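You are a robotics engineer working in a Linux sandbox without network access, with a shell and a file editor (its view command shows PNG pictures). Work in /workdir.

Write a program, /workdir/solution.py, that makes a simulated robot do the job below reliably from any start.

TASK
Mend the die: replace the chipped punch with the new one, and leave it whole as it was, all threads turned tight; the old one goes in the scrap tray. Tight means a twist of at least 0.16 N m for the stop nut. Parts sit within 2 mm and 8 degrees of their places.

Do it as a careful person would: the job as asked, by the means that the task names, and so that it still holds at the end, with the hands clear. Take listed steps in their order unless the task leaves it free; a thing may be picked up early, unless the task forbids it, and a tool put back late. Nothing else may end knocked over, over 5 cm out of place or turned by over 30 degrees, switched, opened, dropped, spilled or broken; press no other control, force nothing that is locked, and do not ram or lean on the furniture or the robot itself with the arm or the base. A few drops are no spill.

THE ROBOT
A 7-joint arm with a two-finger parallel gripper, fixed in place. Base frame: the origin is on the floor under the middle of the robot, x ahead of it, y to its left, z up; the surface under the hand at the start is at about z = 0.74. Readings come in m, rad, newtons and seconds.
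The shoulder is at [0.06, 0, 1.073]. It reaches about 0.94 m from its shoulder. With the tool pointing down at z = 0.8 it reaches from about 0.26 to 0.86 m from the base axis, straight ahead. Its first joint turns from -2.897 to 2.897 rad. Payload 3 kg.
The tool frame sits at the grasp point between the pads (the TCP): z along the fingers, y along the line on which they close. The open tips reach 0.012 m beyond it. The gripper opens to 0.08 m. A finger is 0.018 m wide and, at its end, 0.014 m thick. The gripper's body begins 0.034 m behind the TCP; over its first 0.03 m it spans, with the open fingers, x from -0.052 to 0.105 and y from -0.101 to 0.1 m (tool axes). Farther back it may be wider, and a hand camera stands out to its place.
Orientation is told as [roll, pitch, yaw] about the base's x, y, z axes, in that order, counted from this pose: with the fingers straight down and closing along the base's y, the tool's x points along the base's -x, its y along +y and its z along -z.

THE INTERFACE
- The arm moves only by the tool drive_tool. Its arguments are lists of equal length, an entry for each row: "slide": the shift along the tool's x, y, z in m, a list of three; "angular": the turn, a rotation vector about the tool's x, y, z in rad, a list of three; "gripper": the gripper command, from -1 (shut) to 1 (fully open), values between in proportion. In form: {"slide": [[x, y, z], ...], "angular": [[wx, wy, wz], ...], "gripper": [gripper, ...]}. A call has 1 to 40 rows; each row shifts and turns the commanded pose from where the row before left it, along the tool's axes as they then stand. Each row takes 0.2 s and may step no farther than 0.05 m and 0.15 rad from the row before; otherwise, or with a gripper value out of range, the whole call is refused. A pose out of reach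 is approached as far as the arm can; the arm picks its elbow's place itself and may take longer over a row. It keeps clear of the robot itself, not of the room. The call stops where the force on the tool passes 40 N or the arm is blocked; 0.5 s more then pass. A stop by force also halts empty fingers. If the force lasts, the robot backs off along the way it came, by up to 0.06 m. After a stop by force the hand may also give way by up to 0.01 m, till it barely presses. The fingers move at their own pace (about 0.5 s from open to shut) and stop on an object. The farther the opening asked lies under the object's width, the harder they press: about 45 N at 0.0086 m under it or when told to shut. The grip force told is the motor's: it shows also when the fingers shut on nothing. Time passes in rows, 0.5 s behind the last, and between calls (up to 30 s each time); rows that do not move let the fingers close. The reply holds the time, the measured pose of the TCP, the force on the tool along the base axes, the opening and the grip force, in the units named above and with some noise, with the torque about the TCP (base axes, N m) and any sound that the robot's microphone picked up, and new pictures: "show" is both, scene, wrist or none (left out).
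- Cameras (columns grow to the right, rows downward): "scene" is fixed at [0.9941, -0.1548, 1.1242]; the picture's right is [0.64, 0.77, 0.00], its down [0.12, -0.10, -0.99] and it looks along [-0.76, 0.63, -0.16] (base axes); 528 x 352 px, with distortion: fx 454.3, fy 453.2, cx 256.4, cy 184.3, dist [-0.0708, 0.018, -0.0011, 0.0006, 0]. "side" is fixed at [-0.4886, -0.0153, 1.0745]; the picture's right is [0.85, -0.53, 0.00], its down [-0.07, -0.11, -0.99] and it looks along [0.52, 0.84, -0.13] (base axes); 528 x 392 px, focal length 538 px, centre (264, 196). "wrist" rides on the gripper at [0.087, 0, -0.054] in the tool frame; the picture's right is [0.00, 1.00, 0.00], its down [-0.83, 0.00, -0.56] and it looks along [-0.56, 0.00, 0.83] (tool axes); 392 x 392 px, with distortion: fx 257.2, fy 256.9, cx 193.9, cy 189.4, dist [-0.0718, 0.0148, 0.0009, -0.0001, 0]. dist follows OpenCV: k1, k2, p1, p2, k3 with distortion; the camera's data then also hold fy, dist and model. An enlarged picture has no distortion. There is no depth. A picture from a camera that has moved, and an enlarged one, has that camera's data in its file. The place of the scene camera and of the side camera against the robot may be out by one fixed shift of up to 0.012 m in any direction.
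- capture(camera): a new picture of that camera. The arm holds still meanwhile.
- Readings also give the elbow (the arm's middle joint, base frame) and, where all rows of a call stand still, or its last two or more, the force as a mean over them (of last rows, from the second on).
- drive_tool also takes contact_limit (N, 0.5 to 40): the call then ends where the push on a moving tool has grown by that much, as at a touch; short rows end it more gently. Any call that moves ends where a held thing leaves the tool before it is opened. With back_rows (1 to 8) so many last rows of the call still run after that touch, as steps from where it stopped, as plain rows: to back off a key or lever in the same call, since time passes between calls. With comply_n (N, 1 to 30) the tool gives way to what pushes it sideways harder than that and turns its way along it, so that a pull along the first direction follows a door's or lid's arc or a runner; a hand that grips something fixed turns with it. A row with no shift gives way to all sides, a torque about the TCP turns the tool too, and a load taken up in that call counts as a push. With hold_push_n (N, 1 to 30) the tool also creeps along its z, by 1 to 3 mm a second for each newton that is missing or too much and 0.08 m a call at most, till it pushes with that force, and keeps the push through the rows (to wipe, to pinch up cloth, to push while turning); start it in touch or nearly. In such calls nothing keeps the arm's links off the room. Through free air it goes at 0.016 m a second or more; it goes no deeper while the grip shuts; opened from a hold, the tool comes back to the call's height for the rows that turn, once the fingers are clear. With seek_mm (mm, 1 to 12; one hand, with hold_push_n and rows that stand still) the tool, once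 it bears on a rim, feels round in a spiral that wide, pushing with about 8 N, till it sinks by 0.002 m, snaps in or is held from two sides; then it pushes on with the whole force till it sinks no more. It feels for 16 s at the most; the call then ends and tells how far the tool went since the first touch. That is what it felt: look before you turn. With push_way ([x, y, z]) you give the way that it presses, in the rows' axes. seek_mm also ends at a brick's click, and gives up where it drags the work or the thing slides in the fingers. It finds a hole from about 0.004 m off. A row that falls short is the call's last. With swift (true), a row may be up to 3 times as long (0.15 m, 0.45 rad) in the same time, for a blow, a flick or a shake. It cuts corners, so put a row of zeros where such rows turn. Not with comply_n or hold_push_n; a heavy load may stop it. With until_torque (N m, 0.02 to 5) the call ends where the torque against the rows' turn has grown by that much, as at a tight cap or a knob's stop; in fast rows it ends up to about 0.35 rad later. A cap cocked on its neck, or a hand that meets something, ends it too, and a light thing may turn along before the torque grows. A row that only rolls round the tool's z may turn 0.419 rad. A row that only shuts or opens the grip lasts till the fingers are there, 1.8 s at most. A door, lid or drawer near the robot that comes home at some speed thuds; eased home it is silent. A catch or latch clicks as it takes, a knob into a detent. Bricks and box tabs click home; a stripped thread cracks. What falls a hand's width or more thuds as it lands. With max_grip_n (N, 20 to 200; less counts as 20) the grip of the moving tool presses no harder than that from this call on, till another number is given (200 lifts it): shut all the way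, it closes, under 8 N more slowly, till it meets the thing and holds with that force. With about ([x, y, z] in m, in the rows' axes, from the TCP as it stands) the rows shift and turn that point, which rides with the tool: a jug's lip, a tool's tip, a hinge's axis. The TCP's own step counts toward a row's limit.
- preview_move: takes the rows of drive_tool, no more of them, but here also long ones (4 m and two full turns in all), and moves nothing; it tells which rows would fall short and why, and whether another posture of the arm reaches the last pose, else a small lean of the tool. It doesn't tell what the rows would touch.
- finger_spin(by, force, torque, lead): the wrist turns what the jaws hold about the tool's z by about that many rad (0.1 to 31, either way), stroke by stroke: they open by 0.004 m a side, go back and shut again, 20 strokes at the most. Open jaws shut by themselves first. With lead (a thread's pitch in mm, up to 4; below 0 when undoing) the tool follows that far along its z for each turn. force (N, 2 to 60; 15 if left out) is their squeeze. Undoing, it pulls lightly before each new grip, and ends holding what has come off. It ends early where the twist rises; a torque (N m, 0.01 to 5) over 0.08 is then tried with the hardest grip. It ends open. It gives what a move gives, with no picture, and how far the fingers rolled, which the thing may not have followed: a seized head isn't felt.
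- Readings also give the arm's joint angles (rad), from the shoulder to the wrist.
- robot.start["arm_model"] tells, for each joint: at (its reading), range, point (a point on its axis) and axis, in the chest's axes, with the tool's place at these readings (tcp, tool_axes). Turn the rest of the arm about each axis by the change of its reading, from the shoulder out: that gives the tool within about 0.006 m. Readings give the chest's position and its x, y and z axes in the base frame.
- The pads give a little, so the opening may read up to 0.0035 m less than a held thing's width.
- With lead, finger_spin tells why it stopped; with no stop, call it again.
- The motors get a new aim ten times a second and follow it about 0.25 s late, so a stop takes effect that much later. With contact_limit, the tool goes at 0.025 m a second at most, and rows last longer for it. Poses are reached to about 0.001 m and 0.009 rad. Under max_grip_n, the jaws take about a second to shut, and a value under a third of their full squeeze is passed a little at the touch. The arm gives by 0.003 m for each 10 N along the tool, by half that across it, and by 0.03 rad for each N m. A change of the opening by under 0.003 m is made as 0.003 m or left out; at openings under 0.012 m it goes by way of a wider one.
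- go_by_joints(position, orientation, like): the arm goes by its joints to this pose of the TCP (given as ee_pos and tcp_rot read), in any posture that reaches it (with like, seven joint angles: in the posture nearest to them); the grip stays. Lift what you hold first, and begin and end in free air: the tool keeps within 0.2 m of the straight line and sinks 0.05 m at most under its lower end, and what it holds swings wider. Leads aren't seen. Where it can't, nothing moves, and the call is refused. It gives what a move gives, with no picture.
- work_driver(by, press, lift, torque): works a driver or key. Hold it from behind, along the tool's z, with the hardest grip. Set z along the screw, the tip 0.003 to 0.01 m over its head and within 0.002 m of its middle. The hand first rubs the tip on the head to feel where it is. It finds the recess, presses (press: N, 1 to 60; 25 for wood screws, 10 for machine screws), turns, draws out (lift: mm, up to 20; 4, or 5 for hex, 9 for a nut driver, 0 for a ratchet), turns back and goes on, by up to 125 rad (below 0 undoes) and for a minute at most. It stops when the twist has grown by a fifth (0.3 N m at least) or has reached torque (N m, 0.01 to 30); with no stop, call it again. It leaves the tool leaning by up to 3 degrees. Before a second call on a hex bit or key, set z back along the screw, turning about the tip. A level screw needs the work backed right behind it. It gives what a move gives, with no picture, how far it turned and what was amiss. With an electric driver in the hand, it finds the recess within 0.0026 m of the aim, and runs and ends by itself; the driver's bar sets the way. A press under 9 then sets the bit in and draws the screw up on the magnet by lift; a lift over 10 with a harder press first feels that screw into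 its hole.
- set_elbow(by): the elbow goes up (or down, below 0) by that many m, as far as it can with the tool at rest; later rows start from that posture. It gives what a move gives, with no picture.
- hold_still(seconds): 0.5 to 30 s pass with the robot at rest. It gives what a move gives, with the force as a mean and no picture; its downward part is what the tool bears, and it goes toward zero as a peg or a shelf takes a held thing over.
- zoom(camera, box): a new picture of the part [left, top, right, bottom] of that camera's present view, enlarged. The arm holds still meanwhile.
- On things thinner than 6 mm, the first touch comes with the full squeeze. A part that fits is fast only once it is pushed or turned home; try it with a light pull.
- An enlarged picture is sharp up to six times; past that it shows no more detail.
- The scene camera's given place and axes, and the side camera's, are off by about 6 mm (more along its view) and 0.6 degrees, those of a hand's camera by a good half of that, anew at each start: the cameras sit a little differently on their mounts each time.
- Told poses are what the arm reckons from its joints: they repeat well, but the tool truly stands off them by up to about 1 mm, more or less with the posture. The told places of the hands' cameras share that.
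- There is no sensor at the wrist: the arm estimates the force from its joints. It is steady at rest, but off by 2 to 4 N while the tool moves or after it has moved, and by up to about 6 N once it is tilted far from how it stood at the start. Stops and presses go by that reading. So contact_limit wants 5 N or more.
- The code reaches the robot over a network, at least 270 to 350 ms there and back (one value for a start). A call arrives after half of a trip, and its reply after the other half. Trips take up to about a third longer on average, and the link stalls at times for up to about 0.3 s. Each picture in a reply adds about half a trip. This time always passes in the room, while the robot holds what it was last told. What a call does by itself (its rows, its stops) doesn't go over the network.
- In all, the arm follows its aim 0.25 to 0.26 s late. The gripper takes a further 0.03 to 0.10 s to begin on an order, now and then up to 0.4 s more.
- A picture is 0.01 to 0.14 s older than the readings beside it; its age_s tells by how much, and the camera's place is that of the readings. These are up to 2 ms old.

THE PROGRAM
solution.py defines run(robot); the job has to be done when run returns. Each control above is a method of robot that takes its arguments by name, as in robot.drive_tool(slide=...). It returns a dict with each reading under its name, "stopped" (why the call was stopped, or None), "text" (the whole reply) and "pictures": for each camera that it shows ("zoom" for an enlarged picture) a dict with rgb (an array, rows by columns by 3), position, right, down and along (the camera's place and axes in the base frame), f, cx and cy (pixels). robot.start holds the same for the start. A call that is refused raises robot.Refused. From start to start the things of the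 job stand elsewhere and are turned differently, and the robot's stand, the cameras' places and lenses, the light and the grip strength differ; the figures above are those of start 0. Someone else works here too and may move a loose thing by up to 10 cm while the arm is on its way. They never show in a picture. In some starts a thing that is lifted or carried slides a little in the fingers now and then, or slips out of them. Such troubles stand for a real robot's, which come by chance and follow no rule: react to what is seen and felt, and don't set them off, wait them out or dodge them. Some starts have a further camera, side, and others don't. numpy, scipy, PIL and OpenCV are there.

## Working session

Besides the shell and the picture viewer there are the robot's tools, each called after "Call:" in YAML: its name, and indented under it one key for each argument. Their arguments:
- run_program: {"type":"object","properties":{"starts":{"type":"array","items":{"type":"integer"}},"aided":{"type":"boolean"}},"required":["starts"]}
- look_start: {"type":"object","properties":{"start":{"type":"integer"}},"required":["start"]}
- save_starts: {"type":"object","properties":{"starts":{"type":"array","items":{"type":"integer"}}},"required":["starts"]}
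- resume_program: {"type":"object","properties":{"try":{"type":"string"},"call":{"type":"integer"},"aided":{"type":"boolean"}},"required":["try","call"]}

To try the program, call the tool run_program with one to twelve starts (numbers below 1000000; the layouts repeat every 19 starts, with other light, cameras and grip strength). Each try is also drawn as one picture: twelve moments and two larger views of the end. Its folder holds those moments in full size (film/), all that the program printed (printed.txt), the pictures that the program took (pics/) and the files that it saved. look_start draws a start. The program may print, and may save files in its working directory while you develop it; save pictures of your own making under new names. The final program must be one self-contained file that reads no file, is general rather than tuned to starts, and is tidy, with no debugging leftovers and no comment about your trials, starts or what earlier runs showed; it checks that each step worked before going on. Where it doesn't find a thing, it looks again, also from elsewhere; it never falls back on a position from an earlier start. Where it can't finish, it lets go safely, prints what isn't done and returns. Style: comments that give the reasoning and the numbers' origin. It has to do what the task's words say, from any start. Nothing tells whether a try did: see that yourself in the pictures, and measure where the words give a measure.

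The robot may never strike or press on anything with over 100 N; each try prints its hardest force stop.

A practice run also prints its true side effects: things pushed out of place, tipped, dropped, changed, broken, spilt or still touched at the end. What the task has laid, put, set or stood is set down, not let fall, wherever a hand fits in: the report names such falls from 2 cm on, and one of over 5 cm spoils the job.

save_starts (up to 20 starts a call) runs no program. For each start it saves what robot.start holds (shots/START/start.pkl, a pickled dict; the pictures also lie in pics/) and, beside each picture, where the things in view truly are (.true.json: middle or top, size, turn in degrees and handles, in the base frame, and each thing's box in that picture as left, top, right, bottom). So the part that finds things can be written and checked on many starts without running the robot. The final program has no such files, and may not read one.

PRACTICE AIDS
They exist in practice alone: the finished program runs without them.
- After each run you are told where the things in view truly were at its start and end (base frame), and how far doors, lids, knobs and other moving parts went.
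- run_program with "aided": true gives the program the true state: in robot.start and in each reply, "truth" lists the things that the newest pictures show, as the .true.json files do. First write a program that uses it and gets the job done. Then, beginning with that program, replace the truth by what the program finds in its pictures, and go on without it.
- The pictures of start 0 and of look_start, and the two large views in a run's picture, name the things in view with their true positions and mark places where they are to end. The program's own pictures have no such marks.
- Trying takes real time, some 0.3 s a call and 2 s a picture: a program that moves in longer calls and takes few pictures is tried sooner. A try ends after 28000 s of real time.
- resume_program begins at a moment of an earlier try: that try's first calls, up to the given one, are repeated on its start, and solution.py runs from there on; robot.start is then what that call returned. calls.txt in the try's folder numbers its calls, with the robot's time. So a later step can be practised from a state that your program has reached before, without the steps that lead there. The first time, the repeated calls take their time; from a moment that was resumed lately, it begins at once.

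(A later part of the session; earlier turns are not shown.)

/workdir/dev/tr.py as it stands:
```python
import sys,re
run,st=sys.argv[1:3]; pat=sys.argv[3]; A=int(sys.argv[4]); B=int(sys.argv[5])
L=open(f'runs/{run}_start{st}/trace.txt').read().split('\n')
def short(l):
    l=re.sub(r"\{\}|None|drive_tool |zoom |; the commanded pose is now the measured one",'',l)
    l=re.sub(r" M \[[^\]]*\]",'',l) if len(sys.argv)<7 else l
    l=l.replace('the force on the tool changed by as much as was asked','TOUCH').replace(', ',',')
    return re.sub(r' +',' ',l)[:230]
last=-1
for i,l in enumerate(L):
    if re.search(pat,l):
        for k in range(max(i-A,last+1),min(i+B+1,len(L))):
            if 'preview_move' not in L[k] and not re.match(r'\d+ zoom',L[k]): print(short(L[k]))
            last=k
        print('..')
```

Call:
run_program:
  starts: [1,2,3,8,10,11]

```text
start 1: the program ran to its end; ended at 872 s after 351 calls; force stops 0; side effects: none; picture: runs/032_start1/film.png
truly, at the start (base frame, m): die ring middle [0.659, 0.21, 0.769], turned -90.0 degrees; die spring middle [0.659, 0.262, 0.778], turned -90.0 degrees; die spring middle [0.659, 0.158, 0.778], turned -90.0 degrees; punch plate middle [0.66, 0.21, 0.803], turned -90.0 degrees; punch middle [0.752, 0.316, 0.758], turned 132.0 degrees; backing pad middle [0.66, 0.21, 0.824], turned -90.0 degrees; shank plate middle [0.66, 0.21, 0.847], turned -90.0 degrees; stop nut middle [0.659, 0.262, 0.847], turned -90.0 degrees; stop nut middle [0.66, 0.158, 0.847], turned -90.0 degrees; chipped punch middle [0.66, 0.21, 0.804], turned -90.0 degrees; die scrap top [0.679, -0.125, 0.744], turned -90.0 degrees
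truly, at the end (base frame, m): die ring middle [0.659, 0.21, 0.769], turned -90.0 degrees; die spring middle [0.659, 0.262, 0.778], turned -90.0 degrees; die spring middle [0.659, 0.158, 0.778], turned -90.0 degrees; punch plate middle [0.66, 0.21, 0.803], turned -90.0 degrees; punch middle [0.551, 0.281, 0.758], turned 103.0 degrees; shank plate middle [0.66, 0.21, 0.847], turned -90.0 degrees; stop nut middle [0.659, 0.262, 0.847], turned -90.0 degrees; stop nut middle [0.66, 0.158, 0.847], turned -90.0 degrees; chipped punch middle [0.66, 0.21, 0.804], turned -90.0 degrees; die scrap top [0.679, -0.125, 0.744], turned -90.0 degrees; die leaflet middle [0.915, 0.192, 0.873], turned -88.0 degrees; punch stand middle [0.76, 0.02, 0.751], turned -90.0 degrees
new punch: it is not where it should be
spin 90 lean 12 span 39.2 width 37.2
spin 140 lean 0 span 37.7 width 27.6
new punch: there is no room to grip it
spin 70 lean 16 span 26.0 width 25.0
new punch: there is no room to grip it
spin 120 lean 16 span 26.5 width 25.0
spin 40 lean 4 span 37.6 width 27.3
new punch: it is not where it should be
new punch: there is no room to grip it
spin 30 lean 0 span 26.5 width 25.0
The die is mended.

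start 2: the program ran to its end; ended at 986 s after 367 calls; force stops 0; side effects: none; picture: runs/032_start2/film.png
truly, at the start (base frame, m): die ring middle [0.659, 0.41, 0.769], turned -90.0 degrees; die spring middle [0.659, 0.462, 0.778], turned -90.0 degrees; die spring middle [0.659, 0.358, 0.778], turned -90.0 degrees; punch plate middle [0.66, 0.41, 0.803], turned -90.0 degrees; punch middle [0.788, 0.329, 0.758], turned -145.0 degrees; backing pad middle [0.66, 0.41, 0.824], turned -90.0 degrees; shank plate middle [0.66, 0.41, 0.847], turned -90.0 degrees; stop nut middle [0.659, 0.462, 0.847], turned -90.0 degrees; stop nut middle [0.659, 0.358, 0.847], turned -90.0 degrees; chipped punch middle [0.66, 0.41, 0.804], turned -90.0 degrees; die scrap top [0.679, 0.075, 0.744], turned -90.0 degrees
truly, at the end (base frame, m): die ring middle [0.659, 0.41, 0.769], turned -90.0 degrees; die spring middle [0.659, 0.462, 0.778], turned -90.0 degrees; die spring middle [0.659, 0.358, 0.778], turned -90.0 degrees; punch plate middle [0.66, 0.41, 0.803], turned -90.0 degrees; punch middle [0.552, 0.409, 0.758], turned -110.0 degrees; backing pad middle [0.66, 0.41, 0.824], turned -90.0 degrees; shank plate middle [0.66, 0.41, 0.847], turned -90.0 degrees; stop nut middle [0.659, 0.462, 0.847], turned -90.0 degrees; stop nut middle [0.659, 0.358, 0.847], turned -90.0 degrees; chipped punch middle [0.66, 0.41, 0.804], turned -90.0 degrees; die scrap top [0.679, 0.075, 0.744], turned -90.0 degrees; punch stand middle [0.76, 0.22, 0.751], turned -90.0 degrees; die leaflet middle [0.933, 0.428, 0.873], turned -86.0 degrees; scrap tray middle [0.679, 0.075, 0.755], turned -90.0 degrees
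new punch: it is not where it should be
new punch: there is no room to grip it
spin 90 lean 20 span 26.2 width 25.1
new punch: there is no room to grip it
spin 60 lean 8 span 26.5 width 25.1
new punch: there is no room to grip it
spin 80 lean 20 span 26.0 width 25.1
new punch: there is no room to grip it
spin 20 lean 0 span 26.0 width 25.1
new punch: there is no room to grip it
spin 30 lean 0 span 26.0 width 25.1
new punch: there is no room to grip it
spin 140 lean 4 span 26.2 width 24.8
The die is mended.

start 3: the program ran to its end; ended at 740 s after 301 calls; force stops 0; side effects: none; picture: runs/032_start3/film.png
truly, at the start (base frame, m): die ring middle [0.65, -0.353, 0.769], turned -135.0 degrees; die spring middle [0.687, -0.316, 0.778], turned -135.0 degrees; die spring middle [0.613, -0.39, 0.778], turned -135.0 degrees; punch plate middle [0.65, -0.353, 0.803], turned -135.0 degrees; punch middle [0.491, -0.442, 0.758], turned 7.0 degrees; backing pad middle [0.65, -0.353, 0.824], turned -135.0 degrees; shank plate middle [0.65, -0.353, 0.847], turned -135.0 degrees; stop nut middle [0.687, -0.316, 0.847], turned -135.0 degrees; stop nut middle [0.613, -0.39, 0.847], turned -135.0 degrees; chipped punch middle [0.65, -0.353, 0.804], turned -135.0 degrees; die scrap top [0.427, -0.604, 0.744], turned -135.0 degrees
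truly, at the end (base frame, m): die ring middle [0.65, -0.353, 0.769], turned -135.0 degrees; die spring middle [0.687, -0.316, 0.778], turned -135.0 degrees; die spring middle [0.613, -0.39, 0.778], turned -135.0 degrees; punch plate middle [0.65, -0.353, 0.803], turned -135.0 degrees; punch middle [0.573, -0.276, 0.758], turned -41.0 degrees; backing pad middle [0.65, -0.353, 0.824], turned -135.0 degrees; shank plate middle [0.65, -0.353, 0.847], turned -135.0 degrees; stop nut middle [0.687, -0.316, 0.847], turned -135.0 degrees; stop nut middle [0.613, -0.39, 0.847], turned -135.0 degrees; chipped punch middle [0.65, -0.353, 0.804], turned -135.0 degrees; die scrap top [0.427, -0.604, 0.744], turned -135.0 degrees; punch stand middle [0.587, -0.558, 0.751], turned -135.0 degrees; die leaflet middle [0.76, -0.62, 0.873], turned -128.0 degrees; scrap tray middle [0.427, -0.604, 0.755], turned -135.0 degrees
spin 90 lean 4 span 39.4 width 37.4
spin 60 lean -4 span 40.6 width 39.2
new punch: it is not where it should be
new punch: there is no room to grip it
spin 120 lean 4 span 26.1 width 24.8
new punch: there is no room to grip it
spin 110 lean -4 span 26.1 width 25.2
new punch: there is no room to grip it
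spin 30 lean 8 span 26.0 width 25.2
spin 160 lean 12 span 29.5 width 25.5
The die is mended.

start 8: the program ran to its end; ended at 787 s after 334 calls; force stops 0; side effects: none; picture: runs/032_start8/film.png
truly, at the start (base frame, m): die ring middle [0.659, 0.21, 0.769], turned -90.0 degrees; die spring middle [0.659, 0.262, 0.778], turned -90.0 degrees; die spring middle [0.659, 0.158, 0.778], turned -90.0 degrees; punch plate middle [0.66, 0.21, 0.803], turned -90.0 degrees; punch middle [0.732, 0.353, 0.758], turned -97.0 degrees; backing pad middle [0.66, 0.21, 0.824], turned -90.0 degrees; shank plate middle [0.66, 0.21, 0.847], turned -90.0 degrees; stop nut middle [0.659, 0.262, 0.847], turned -90.0 degrees; stop nut middle [0.66, 0.158, 0.847], turned -90.0 degrees; chipped punch middle [0.66, 0.21, 0.804], turned -90.0 degrees; die scrap top [0.679, -0.125, 0.744], turned -90.0 degrees
truly, at the end (base frame, m): die ring middle [0.659, 0.21, 0.769], turned -90.0 degrees; die spring middle [0.659, 0.262, 0.778], turned -90.0 degrees; die spring middle [0.659, 0.158, 0.778], turned -90.0 degrees; punch plate middle [0.66, 0.21, 0.803], turned -90.0 degrees; punch middle [0.55, 0.281, 0.758], turned 79.0 degrees; backing pad middle [0.66, 0.21, 0.824], turned -90.0 degrees; shank plate middle [0.66, 0.21, 0.847], turned -90.0 degrees; stop nut middle [0.659, 0.262, 0.847], turned -90.0 degrees; stop nut middle [0.66, 0.158, 0.847], turned -90.0 degrees; chipped punch middle [0.66, 0.21, 0.804], turned -90.0 degrees; die scrap top [0.679, -0.125, 0.744], turned -90.0 degrees; die leaflet middle [0.899, 0.227, 0.873], turned -91.0 degrees; punch stand middle [0.76, 0.02, 0.751], turned -90.0 degrees
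spin 90 lean 0 span 39.4 width 37.4
spin 110 lean 4 span 40.6 width 39.4
new punch: it is not where it should be
spin 120 lean 20 span 40.6 width 39.1
new punch: it is not where it should be
spin 160 lean 0 span 27.8 width 25.2
new punch: there is no room to grip it
spin 20 lean 16 span 26.0 width 24.8
new punch: there is no room to grip it
spin 30 lean 16 span 26.2 width 24.8
The die is mended.

start 10: the program ran to its end; ended at 779 s after 333 calls; force stops 0; side effects: none; picture: runs/032_start10/film.png
truly, at the start (base frame, m): die ring middle [0.609, 0.36, 0.769], turned -90.0 degrees; die spring middle [0.609, 0.412, 0.778], turned -90.0 degrees; die spring middle [0.609, 0.308, 0.778], turned -90.0 degrees; punch plate middle [0.609, 0.36, 0.803], turned -90.0 degrees; punch middle [0.707, 0.357, 0.758], turned 60.0 degrees; backing pad middle [0.609, 0.36, 0.824], turned -90.0 degrees; shank plate middle [0.609, 0.36, 0.847], turned -90.0 degrees; stop nut middle [0.609, 0.412, 0.847], turned -90.0 degrees; stop nut middle [0.609, 0.308, 0.847], turned -90.0 degrees; chipped punch middle [0.609, 0.36, 0.804], turned -90.0 degrees; die scrap top [0.629, 0.025, 0.744], turned -90.0 degrees
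truly, at the end (base frame, m): die ring middle [0.609, 0.36, 0.769], turned -90.0 degrees; die spring middle [0.609, 0.412, 0.778], turned -90.0 degrees; die spring middle [0.609, 0.308, 0.778], turned -90.0 degrees; punch plate middle [0.609, 0.36, 0.803], turned -90.0 degrees; punch middle [0.499, 0.429, 0.758], turned -26.0 degrees; backing pad middle [0.609, 0.36, 0.824], turned -90.0 degrees; shank plate middle [0.609, 0.36, 0.847], turned -90.0 degrees; stop nut middle [0.609, 0.412, 0.847], turned -90.0 degrees; stop nut middle [0.609, 0.308, 0.847], turned -90.0 degrees; chipped punch middle [0.609, 0.36, 0.804], turned -90.0 degrees; die scrap top [0.629, 0.025, 0.744], turned -90.0 degrees; punch stand middle [0.709, 0.17, 0.751], turned -90.0 degrees; die leaflet middle [0.862, 0.262, 0.873], turned -94.0 degrees
spin 90 lean 0 span 39.2 width 37.6
spin 70 lean 16 span 40.6 width 39.3
spin 140 lean 0 span 37.6 width 27.4
new punch: it is not where it should be
new punch: there is no room to grip it
spin 110 lean 12 span 26.0 width 25.0
new punch: there is no room to grip it
spin 130 lean -4 span 26.1 width 25.0
new punch: there is no room to grip it
spin 100 lean -4 span 26.0 width 25.0
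The die is mended.

start 11: the program ran to its end; ended at 994 s after 394 calls; force stops 0; side effects: none; picture: runs/032_start11/film.png
truly, at the start (base frame, m): die ring middle [0.659, -0.09, 0.769], turned -90.0 degrees; die spring middle [0.659, -0.038, 0.778], turned -90.0 degrees; die spring middle [0.659, -0.142, 0.778], turned -90.0 degrees; punch plate middle [0.66, -0.09, 0.803], turned -90.0 degrees; punch middle [0.685, 0.013, 0.758], turned 103.0 degrees; backing pad middle [0.66, -0.09, 0.824], turned -90.0 degrees; shank plate middle [0.66, -0.09, 0.847], turned -90.0 degrees; stop nut middle [0.66, -0.038, 0.847], turned -90.0 degrees; stop nut middle [0.66, -0.142, 0.847], turned -90.0 degrees; chipped punch middle [0.66, -0.09, 0.804], turned -90.0 degrees; die scrap top [0.679, -0.425, 0.744], turned -90.0 degrees
truly, at the end (base frame, m): die ring middle [0.659, -0.09, 0.769], turned -90.0 degrees; die spring middle [0.659, -0.038, 0.778], turned -90.0 degrees; die spring middle [0.659, -0.142, 0.778], turned -90.0 degrees; punch plate middle [0.66, -0.09, 0.803], turned -90.0 degrees; punch middle [0.553, -0.028, 0.752], turned 73.0 degrees; backing pad middle [0.66, -0.09, 0.824], turned -90.0 degrees; shank plate middle [0.66, -0.09, 0.847], turned -90.0 degrees; stop nut middle [0.66, -0.038, 0.847], turned -90.0 degrees; stop nut middle [0.66, -0.142, 0.847], turned -90.0 degrees; chipped punch middle [0.66, -0.09, 0.804], turned -90.0 degrees; die scrap top [0.679, -0.425, 0.744], turned -90.0 degrees; punch stand middle [0.76, -0.28, 0.751], turned -90.0 degrees; die leaflet middle [0.941, -0.098, 0.873], turned -88.0 degrees
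new punch: there is no room to grip it
spin 90 lean 12 span 26.2 width 24.8
new punch: there is no room to grip it
spin 20 lean 20 span 26.0 width 24.8
new punch: there is no room to grip it
spin 40 lean 8 span 26.1 width 24.8
spin 60 lean -4 span 40.6 width 39.2
new punch: stopped in row 7: the held thing left the tool; the commanded pose is now the m
new punch: stopped in row 3: the held thing left the tool; the commanded pose is now the m
spin 80 lean 12 span 26.0 width 24.8
spin 140 lean 12 span 37.7 width 27.4
new punch: the arm fell short of its aim
new punch: the arm fell short of its aim
new punch: the arm fell short of its aim
new punch: the arm fell short of its aim
new punch: the arm fell short of its aim
new punch: the arm fell short of its aim
new punch: the arm fell short of its aim
new punch: the arm fell short of its aim
new punch: the arm fell short of its aim
new punch: the arm fell short of its aim
new punch: the arm fell short of its aim
new punch: the arm fell short of its aim
Stopped: the new punch would not go to its place. Not done: stand.
```

```bash
cd /workdir && n=$(grep -n "step stand" runs/032_start11/trace.txt | cut -d: -f1); sed -n "$((n-6)),$((n+40))p" runs/032_start11/trace.txt | sed 's/ M \[[^]]*\]//; s/drive_tool //; s/, /,/g' | cut -c1-260; echo; python dev/tr.py 032 11 'held thing left' 5 0 | cut -c1-200 | head -24
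```

```text
 fit see PUNCH 0.70 at [ 0.5507 -0.0376 0.7483] moved [-0.1 0.2 0.2] tilt 76.4 turn [ 0.2 0.3 -0. ]
214 _trial/_lay/take/lower {'contact_limit': 10} t 478.6 [0.5517,-0.0192,0.7574] [-0.019,-0.049,0.072] F [-0.3,0.0,0.6] w 0.0524 0.1 
215 _trial/_lay/take/grip {'max_grip_n': 40} t 480.0 [0.5525,-0.0194,0.7573] [-0.019,-0.049,0.073] F [0.1,-0.3,1.0] w 0.0382 38.9 
 fit see_hold PUNCH 0.72 at [ 0.5513 -0.0376 0.7484] moved [ 0.7 -0. 0.1] tilt 76.7 turn [0.1 0.3 0. ]
217 _lay/take/rise/go t 482.5 [0.552,-0.02,0.786] [-0.018,-0.049,0.073] F [-0.1,-0.1,0.7] w 0.0 30.4 stopped in row 7: the held thing left the tool {'stopped in row 7': 'the held thing left the tool'}
..
>>> new punch: stopped in row 7: the held thing left the tool
..
260 _lay/take/rise/go t 673.4 [0.5157,-0.0081,0.7895] [0.0,-0.513,-1.557] F [0.0,-0.2,-0.5] w 0.0248 38.8 
261 _lay/take/rise/go t 675.6 [0.5153,-0.0078,0.9252] [-0.002,-0.513,-1.557] F [-1.0,0.5,-0.5] w 0.0248 38.7 
 fit see_hold PUNCH 0.70 at [ 0.5156 -0.0407 0.9142] moved [ 0.1 -0.1 0.3] tilt 83.2 turn [0.2 0.8 0. ]
264 _lay/put/travel/go t 678.4 [0.5193,-0.0099,0.9253] [0.004,-0.494,-1.278] F [-0.9,-1.0,0.6] w 0.0 30.5 stopped in row 3: the held thing left the tool {'heard': 'thud','stopped in row 3': 'the held 
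..
>>> new punch: stopped in row 3: the held thing left the tool
..sed: invalid option -- '6'
Usage: sed [OPTION]... {script-only-if-no-other-script} [input-file]...

  -n, --quiet, --silent
                 suppress automatic printing of pattern space
      --debug
                 annotate program execution
  -e script, --expression=script
                 add the script to the commands to be executed
  -f script-file, --file=script-file
                 add the contents of script-file to the commands to be executed
  --follow-symlinks
                 follow symlinks when processing in place
  -i[SUFFIX], --in-place[=SUFFIX]
                 edit files in place (makes backup if SUFFIX supplied)
  -l N, --line-length=N
                 specify the desired line-wrap length for the 'l' command
  --posix
                 disable all GNU extensions.
  -E, -r, --regexp-extended
                 use extended regular expressions in the script
                 (for portability use POSIX -E).
  -s, --separate
                 consider files as separate rather than as a single,
                 continuous long stream.
      --sandbox
                 operate in sandbox mode (disable e/r/w commands).
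  -u, --unbuffered
                 load minimal amounts of data from the input files and flush
                 the output buffers more often
  -z, --null-data
                 separate lines by NUL characters
      --help     display this help and exit
      --version  output version information and exit

If no -e, --expression, -f, or --file option is given, then the first
non-option argument is taken as the sed script to interpret.  All
remaining arguments are names of input files; if no input files are
specified, then the standard input is read.

GNU sed home page: <https://www.gnu.org/software/sed/>.
General help using GNU software: <https://www.gnu.org/gethelp/>.
```

```bash
cd /workdir && ls runs | tail -20 && ls runs/032_start11 && wc runs/032_start11/* 2>/dev/null | head -20 && cat mk.sh && wc -l src/*.py
```

```text
030_start3
030_start8
031_start304
031_start305
031_start306
031_start307
031_start308
031_start309
031_start310
031_start311
031_start312
031_start313
031_start314
031_start315
032_start1
032_start10
032_start11
032_start2
032_start3
032_start8
calls.txt
film
film.png
log.pkl
pics
printed.txt
snaps.pkl
solution.py
state.pkl
trace.txt
     394     1576     8593 runs/032_start11/calls.txt
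       0        0        0 runs/032_start11/film
    5216    29225  1315924 runs/032_start11/film.png
  107037   380748 12885315 runs/032_start11/log.pkl
       0        0        0 runs/032_start11/pics
      24      234     1080 runs/032_start11/printed.txt
       0       11      443 runs/032_start11/snaps.pkl
    1660    10733    83432 runs/032_start11/solution.py
       1       15      790 runs/032_start11/state.pkl
     534     9601    61671 runs/032_start11/trace.txt
  114866   432143 14357248 total
#!/bin/sh
# ./mk.sh dev -> solution.py with the logging wrapper; ./mk.sh -> plain
cd /workdir; cat src/*.py > solution.py
[ "$1" = dev ] && cat dev/wrap.py $2 >> solution.py
python -c "import solution" && wc -l solution.py
  221 src/a_geom.py
   56 src/b_parts.py
  200 src/c_vision.py
  156 src/d_find.py
  162 src/e_arm.py
  325 src/f_bench.py
  111 src/g_plan.py
  334 src/h_job.py
 1565 total
```

```bash
cd /workdir && cat src/g_plan.py src/h_job.py
```

```text
# ---------------------------------------------------------------- choosing grips

class Planner:
    """Chooses how the hand stands to a part, so that it is in reach and clear of all else. Costs
    rank the choices, with a radian of lean as their unit."""

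    def __init__(self, bench):
        self.bench = bench
        self.shunned = []  # spots on the table that turned out not to be bare
        self.bumps = []  # tool poses at which a move met something unforeseen

    def stance(self, part, poses, hold, limit=np.inf):
        """(cost, tool pose, part pose): the best way to have the part, held so, at one of the
        poses, which come with their own costs. None if there is none under the limit."""
        bench, options, best = self.bench, [], None
        usual = bench.die.heading + np.pi / 2  # closing along the die, the camera toward the robot
        shape = hand(round((part.span(hold) + PLAY) / MM))
        for (cost, pose), turned in product(poses, part.turns):
            tool = pose * turned * hold.inverse()
            # Leaning by 66 degrees at most, with the two fingers about level.
            if (tool.R[2, 2] < -0.4 and abs(tool.R[2, 1]) < 0.3
                    and in_reach(tool) and in_reach(Pose(at_height(tool.t, TRAVEL), tool.R))):
                cost += 0.3 * abs(wrap(tool.heading - usual)) + 5 * abs(tool.R[2, 1])
                cost += sum(max(0, 1 - norm(turn_vector(tool.R @ bump.R.T)))
                            for bump in self.bumps if norm((tool.t - bump.t)[:2]) < 0.05)
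                options.append((cost, tool, pose * turned))
        for cost, tool, pose in sorted(options, key=lambda option: option[0]):
            if cost >= limit:
                break
            # The arm truly stands up to 1 mm off its told pose, so it needs 1.2 mm of room.
            gap = min(tool(shape.points)[:, 2].min() - bench.die.t[2],
                      shape.distance((tool.inverse() * pose)(part.shape.points)).min())
            cost += max(0, 1 - gap / (2 * MM))
            for height in (0, 0.015, 0.03, 0.05, 0.08):  # the hand comes and goes straight up
                if gap > 1.2 * MM:
                    around = bench.gap(shape, tool.shifted(height * UP), but=part)
                    gap = min(gap, around)
                    cost += 0.4 * max(0, 1 - around / (6 * MM))
            if gap > 1.2 * MM and cost < limit:
                best, limit = (cost, tool, pose), cost
        return best

    def grasp(self, part, goals, holds):
        """The tool pose for the best of the holds that also serves to put the part at a goal."""
        best, limit = None, np.inf
        for cost, hold in holds:
            start = cost < limit and self.stance(part, [(cost, part.pose)], hold, limit)
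            end = start and self.stance(part, goals, hold, limit - start[0])
            if end:
                best, limit = start[1], start[0] + end[0]
        return best

    def pick(self, part, ways, upright):
        """The tool pose for a grip that serves the first of the ways that it can, or None. Seats
        in the die want an upright hand: that goes for so many of the first ways."""
        choices = [(way, part.holds(i < upright)) for i, way in enumerate(ways)]
        choices.append((ways[-1], part.makeshift_holds()))
        return next(filter(None, (self.grasp(part, way(), holds) for way, holds in choices)), None)

    def place(self, part, goals, hold):
        """(tool pose, part pose) at a goal, or None. A part that sits high in the fingers is let
        go a little above it."""
        for lift in np.array([0, 1.5, 3, 5]) * MM:
            best = self.stance(part, [(cost, pose.shifted(lift * UP)) for cost, pose in goals], hold)
            if best:
                return best[1].shifted(-lift * UP), best[2].shifted(-lift * UP)
        return None

    def free_spots(self, part, tilts=(0,)):
        """Poses on the table in front of the die, with room around them for an open finger
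        (6 mm of play and 26 mm of finger)."""
        bench, spots = self.bench, []
        for x, y in sorted(product(np.arange(-3, 4) * 0.07, (-0.11, -0.17, -0.23)), key=norm):
            middle = bench.die([x, y, 0])
            standing = resting(part.shape, middle, middle[2], 0, bench.die.heading)
            if (bench.gap(part.shape, standing, but=part) > 0.032
                    and all(norm((middle - place)[:2]) > part.radius + 0.03 for place in self.shunned)):
                spots.append((norm([x, y]), middle))
        return [(cost + abs(tilt - tilts[0]), resting(part.shape, middle, middle[2], tilt, bench.die.heading + a))
                for cost, middle in spots[:3] for tilt in tilts for a in (circle(8) if tilt else [0])]

    def side_spots(self, part):
        """Free spots to lay the part on its side; a disc stays on its rim if within 19 degrees.
        Best are those where a hand 40 degrees off its axis has room to take it and stand it up."""
        tilts = part.lying + np.array([0, 0.12, 0.24])
        return [(cost + 5 * (not any(self.stance(part, [(0, pose)], part.hold(lean)) for lean in (0.7, -0.7))), pose)
                for cost, pose in self.free_spots(part, tilts)]

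    def stopovers(self, part):
        """Ways to set the part down for a new grip, the most helpful first. The hand can tip a
        part by 80 degrees at most. So a disc that is upside down is first stood on its rim, and
        then tipped till it settles on its underside."""
        ways = [partial(self.free_spots, part)]
        if part.disc:
            ways.append(partial(self.free_spots, part, (0.4, 0.7)))
        if part.round:
            ways.append(partial(self.side_spots, part))
        return ways

    def in_tray(self, part):
        """Poses on the tray's floor. At the end of its reach the arm has to lean, and then the
        part tips a little as it is let go, or is laid down."""
        tray, poses = self.bench.tray, []
        for x, y, tilt in product((0, -0.02, 0.02), (0, -0.012, 0.012), (0, 0.15, part.lying)):
            middle = tray([x, y, 4 * MM])
            for heading in circle(4) if tilt > 1 else [azimuth(middle) + np.pi]:
                cost = 10 * norm([x, y]) + 4 * min(tilt, 0.3)
                poses.append((cost, resting(part.shape, middle, middle[2], tilt, heading)))
        return poses


# ---------------------------------------------------------------- the job

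PITCH = 1.25  # mm a turn: 8.7 mm of thread in the seven turns that a nut takes
THREAD_START = 7.2 * MM  # how far above its seat a loose nut rests on its stud
TIGHT = 0.16  # N m, as the task asks
FIRM = 40  # N of grip for carrying: nearly all there is, but it closes gently on the part


class Job:
    def __init__(self, robot):
        self.robot = robot
        self.arm = Arm(robot)
        self.eye = Eye(robot, self.arm)
        self.bench = Bench(robot, self.arm, self.eye)
        self.planner = Planner(self.bench)

    def steps(self):
        """Name, method and arguments of each step. The die is built up as its card shows."""
        bench = self.bench
        steps = [("find the die, the tray and the new punch", self.survey, ())]
        above = (*bench.nuts, bench.plate, bench.pad)
        steps += [(f"take off the {part.name}", self.park, (part,)) for part in above]
        steps += [("put the chipped punch in the scrap tray", self.scrap, (bench.old,))]
        steps += [(f"fit the {part.name}", self.seat, (part,)) for part in (bench.new, bench.pad, bench.plate)]
        steps += [(f"screw the {nut.name} tight", self.screw_on, (nut,)) for nut in bench.nuts]
        return steps + [("check the tray", self.inspect_tray, ()), ("check the die", self.inspect_die, ())]

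    def survey(self):
        bench = self.bench
        if bench.die is None:
            bench.find_die()
        bench.search(bench.new, bench.die([0, 0.03, 0]))
        if bench.tray is None:
            bench.find_tray(bench.die([0, 0.03, 0]))

    def park(self, part):
        self.bring(part, lambda: self.planner.free_spots(part))

    def scrap(self, part):
        self.bring(part, lambda: self.planner.in_tray(part))

    def seat(self, part, above=0.0):
        self.bring(part, lambda: [(0, self.bench.seat(part).shifted(above * UP))], exact=True)

    # ---- moving a part

    def bring(self, part, goals, exact=False):
        """Move the part to one of the goals. If no one grip serves both ends, as for a part that
        lies on its side, it goes by way of a free spot and is gripped anew."""
        arm, bench = self.arm, self.bench
        ways = [goals, *self.planner.stopovers(part)]
        last_seen, tries = arm.pose.t, 0
        for _ in range(12):
            try:
                if not arm.held:
                    if part.pose is None:
                        bench.search(part, last_seen, below=True)
                    if part is bench.old and bench.scrapped(part):
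                        return
                    self.take(part, ways, exact)
                    tries = 0
                # A grip that has failed twice, or that is askew for a seat, is given up.
                tries += 1
                if self.put(part, ways, exact, tries > 2):
                    return
            except Trouble as trouble:
                print(f"{part.name}: {trouble}")
                last_seen = arm.pose.t
                if arm.reply["stopped"] and "left the tool" not in arm.reply["stopped"]:
                    self.planner.bumps.append(arm.pose)
                self.withdraw()
        raise Unfinished(f"the {part.name} would not go to its place")

    def take(self, part, ways, exact):
        """Pick the part up, with a grip that serves the first of the ways that it can."""
        arm, bench = self.arm, self.bench
        seated = part.near(bench.seat(part), 12 * MM, 0.1)
        tool, expected = self.planner.pick(part, ways, len(ways) if seated else int(exact)), part.pose
        if tool is None:
            part.pose = None  # a new look may show that it lies otherwise
            raise Trouble("there is no room to grip it")
        arm.rise(TRAVEL)
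        arm.opening = part.span(tool.inverse() * expected) + PLAY
        arm.travel(tool.shifted(HOVER))
        bench.see(part, 0.015)
        if not part.near(expected, 4 * MM, 0.15):
            raise Trouble("it has shifted")
        if arm.lower(part.pose * expected.inverse() * tool, 4 * MM, 10):
            raise Trouble("the fingers touched something on the way down")
        if seated and part in bench.nuts:
            self.unscrew(part)
        else:
            arm.grip(0, FIRM)
        arm.held, arm.hold, part.pose = part, arm.pose.inverse() * part.pose, None
        self.see_hold()
        arm.rise(arm.aim.t[2] + 0.03, 5 * MM)  # slowly while it may still be in a bore or on posts
        arm.rise(TRAVEL)

    def holding(self):
        """The pads give by up to 3.5 mm; any other opening means that the grip is not on the part."""
        arm = self.arm
        return arm.held and arm.held.width - 4.5 * MM < arm.width < arm.held.span(arm.hold) + 2.5 * MM

    def see_hold(self):
        """Measure how the part sits in the fingers, as it may have slid."""
        arm, part = self.arm, self.arm.held
        if not self.holding():
            raise Trouble("it is not in the fingers")
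        pose = arm.pose * arm.hold
        view = self.eye.look(pose(part.middle), 1.1 * part.radius + 0.01, self.bench.things())
        pose, score = fit([view], part.shape, [pose], (0, 0, 8 * MM), (MM, MM, 3 * MM, 0.05, 0.05, 0.05))
        if score > FOUND:
            arm.hold = arm.pose.inverse() * pose

    def put(self, part, ways, exact, give_up):
        """Set the held part down. Returns whether it is seen at its goal."""
        arm, bench = self.arm, self.bench
        self.see_hold()
        askew = exact and (Pose(R=FINGERS_DOWN) * arm.hold).tilt > 0.12
        for way in ways[1:] if give_up or askew else ways:
            plan = self.planner.place(part, way(), arm.hold)
            if plan:
                break
        else:
            raise Unfinished(f"there is no room to set the {part.name} down")
        tool, goal = plan
        exact &= way is ways[0]
        arm.travel(tool, down=False)
        if not exact:
            self.check_spot(part, goal)
        arm.go(tool.shifted(0.03 * UP), 0.02)  # the deepest seat is 24 mm
        self.see_hold()
        if exact:
            goal = bench.sight_die() * goal
        tool = goal * arm.hold.inverse()
        arm.go(tool.shifted(0.028 * UP))
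        touched = arm.lower(tool.shifted(-0.008 * UP))  # the touch ends it, so nothing is let fall
        if exact and arm.pose.t[2] - tool.t[2] > 2 * MM:
            self.feel_in(tool)
        short = arm.pose.t[2] - tool.t[2]
        if not touched or short > (2 * MM if exact else 6 * MM):
            raise Trouble(f"it stopped {short / MM:.1f} mm above its place")
        self.release()
        arm.go(arm.aim.shifted(HOVER), 0.01)
        part.pose = goal
        bench.see(part, 0.008)
        return way is ways[0] and (not exact or part.near(goal, 2 * MM, 0.1))

    def check_spot(self, part, goal):
        """Things may have been moved since they were last seen: look before going down."""
        bench, tray = self.bench, self.bench.tray
        if norm(goal.t - tray.t) < 0.06:
            view = self.eye.look(tray.t, 0.1, [(FRAME, bench.die), *bench.load()])
            pose, score = fit([view], TRAY, [tray], (0.008, 0.008, 0), (0.01, 0.01, 0, 0, 0, 0.05))
            if score < FOUND or norm(pose.t - tray.t) > 0.008:
                bench.find_tray(tray.t)
                raise Trouble("the tray has been moved")
            return
        view, hidden = bench.survey()
        spots = [spot for colour in (None, VIVID) for spot in bench.sightings(view, hidden, colour, 0.02)]
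        if spots and part.shape.distance(goal.inverse()(spots)).min() < 0.035:
            self.planner.shunned.append(goal.t)
            raise Trouble("the spot for it is not bare")

    def feel_in(self, tool):
        """The part bears on the rim of its seat: feel round for the way in."""
        self.arm.drive([self.arm.aim] * 3, hold_push_n=10, seek_mm=4)

    def release(self):
        arm, part = self.arm, self.arm.held
        part.pose, arm.held = arm.pose * arm.hold, None
        arm.grip(part.span(arm.hold) + PLAY)

    def withdraw(self):
        """Back straight up from whatever went wrong."""
        arm = self.arm
        if arm.held and not self.holding():
            part, arm.held = arm.held, None
            arm.grip(part.span(arm.hold) + PLAY)
        arm.rise(min(arm.aim.t[2] + 0.03, TRAVEL), 5 * MM)
        arm.rise(TRAVEL)

    # ---- threads

    def onto_nut(self, nut):
        """Measure how high the nut stands on its stud and bring the open fingers around it."""
        arm = self.arm
        view = self.eye.look(nut.pose(nut.middle), 0.028, self.bench.things(but=nut))
        pose, score = fit([view], NUT, [nut.pose], (0, 0, 8 * MM), (0.3 * MM, 0.3 * MM, 3 * MM, 0, 0, 0))
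        nut.pose = pose if score > FOUND else None
        if nut.pose is None:
            raise Trouble("it is not seen on its stud")
        arm.go(Pose(pose([0, 0, nut.grip + nut.depth]), pointing_down(arm.aim.heading)))

    def spin(self, nut, way, torque):
        """One run of strokes, the longest there is; way is 1 to screw on and -1 to undo. The light
        grip lets the nut find its own way on the thread. Returns why it stopped."""
        arm = self.arm
        arm.read(self.robot.finger_spin(by=31 * way, force=15, torque=torque, lead=PITCH * way))
        arm.opening = nut.width + PLAY
        return arm.reply["stopped"]

    def twist(self, angle, rate=0.04):
        """Turn the hand about its axis; clockwise from above is positive."""
        self.arm.go(self.arm.aim * Pose(R=turn_z(angle)), turn_step=rate)

    def unscrew(self, nut):
        """Ends with the nut off its thread and in the fingers."""
        arm = self.arm
        arm.grip(0)  # only the hardest grip breaks a tight nut loose
        self.twist(-0.8)
        for _ in range(8):
            self.spin(nut, -1, 1.0)
            if arm.width < nut.width + 2.5 * MM:  # the strokes end shut only on what has come off
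                arm.grip(0, FIRM)
                nut.pose = Pose(arm.pose([0, 0, nut.grip + nut.depth]), nut.pose.R)
                return
            self.onto_nut(nut)
        raise Unfinished(f"the {nut.name} does not come off")

    def screw_on(self, nut):
        """A nut that will not run down is taken off and started anew."""
        for _ in range(3):
            self.seat(nut, THREAD_START)
            try:
                self.run_down(nut)
                return
            except Trouble as trouble:
                print(f"{nut.name}: {trouble}")
            finally:
                self.arm.grip(nut.width + PLAY)
                self.withdraw()
        raise Unfinished(f"the {nut.name} is not tight")

    def run_down(self, nut):
        arm, seat = self.arm, self.bench.seat(nut)
        if arm.lower(Pose(nut.pose([0, 0, nut.grip + nut.depth]), pointing_down(arm.aim.heading)), 4 * MM, 10):
            raise Trouble("the fingers touched something on the way down")
        for _ in range(6):
            stop = self.spin(nut, 1, 0.25)
            self.onto_nut(nut)
            # The spinning stops short of tight, so the last turn is made with the hardest grip.
            # The torque reading is rough; a low one only means that the nut is turned once more.
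            if stop and nut.pose.t[2] < seat.t[2] + 2 * MM:
                held = self.tighten(nut)
                if held >= TIGHT + 0.02:
                    print(f"The {nut.name} is tight: it holds {held:.2f} N m.")
                    return
        raise Trouble("it does not run down to its stop")

    def tighten(self, nut):
        """Turn the nut with the hardest grip till the pads slip, and return the twist that it
        held. The wrist's own friction is read with open fingers and taken off."""
        arm = self.arm

        def torque():
            """The mean over half a radian, since the reading ripples as the joint turns."""
            readings = []
            for _ in range(12):
                self.twist(0.04)
                readings.append(arm.reply["torque"][2])
            return np.mean(readings)

        centre = nut.pose([0, 0, nut.grip + nut.depth])
        arm.go(Pose(centre, pointing_down(azimuth(centre) + 2.6)))  # wound back for the 2.6 rad to come
        self.twist(0.1)
        free = torque()
        arm.grip(0)
        self.twist(1.5)
        loaded = torque()
        arm.grip(nut.width + PLAY)
        return loaded - free

    # ---- the end

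    def inspect_tray(self):
        """The tray may have been moved since; if the punch is not in it, it is put there again."""
        bench = self.bench
        bench.find_tray(bench.tray.t)
        with suppress(Trouble):
            if bench.old.pose and bench.view_from(bench.old.pose.t, 0.3, [(0, 0.3), (3.1, 0), (3.1, -0.35)]):
                bench.see(bench.old, 0.015)
        self.scrap(bench.old)

    def inspect_die(self):
        """The plate lies level under both nuts only if punch and pad are home beneath it."""
        bench = self.bench
        bench.view_from(bench.die([0, 0, 0.1]), 0.2, [(0, 0.6), (3.1, 0)])
        shift = bench.sight_die()
        for part in (bench.plate, *bench.nuts):
            part.pose = bench.seat(part)
            bench.see(part, 0.004)
            if not part.near(shift * bench.seat(part), 2 * MM, np.radians(8)):
                raise Unfinished(f"the {part.name} is out of place")

    def carry_out(self, step, arguments):
        """Do one step; after a mishap that it has not dealt with itself, begin it anew."""
        for _ in range(3):
            try:
                return step(*arguments)
            except Trouble as trouble:
                reason = trouble
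                self.withdraw()
        raise Unfinished(reason)

    def stand_clear(self):
        """Set down what is still in the fingers, on a free spot or else right below, and lift the
        hand well above the die."""
        arm = self.arm
        self.withdraw()
        if arm.held:
            with suppress(Trouble, Unfinished):
                self.park(arm.held)
        if arm.held:
            arm.lower(Pose(at_height(arm.aim.t, TABLE), arm.aim.R))
            self.release()
        arm.rise(TRAVEL + 0.06)


def run(robot):
    job = Job(robot)
    steps = job.steps()
    mishaps = (Trouble, Unfinished, robot.Refused)
    try:
        while steps:
            job.carry_out(*steps[0][1:])
            steps.pop(0)
        print("The die is mended.")
    except mishaps as reason:
        print(f"Stopped: {reason}. Not done: {'; '.join(step[0] for step in steps)}.")
    with suppress(*mishaps):
        job.stand_clear()
```

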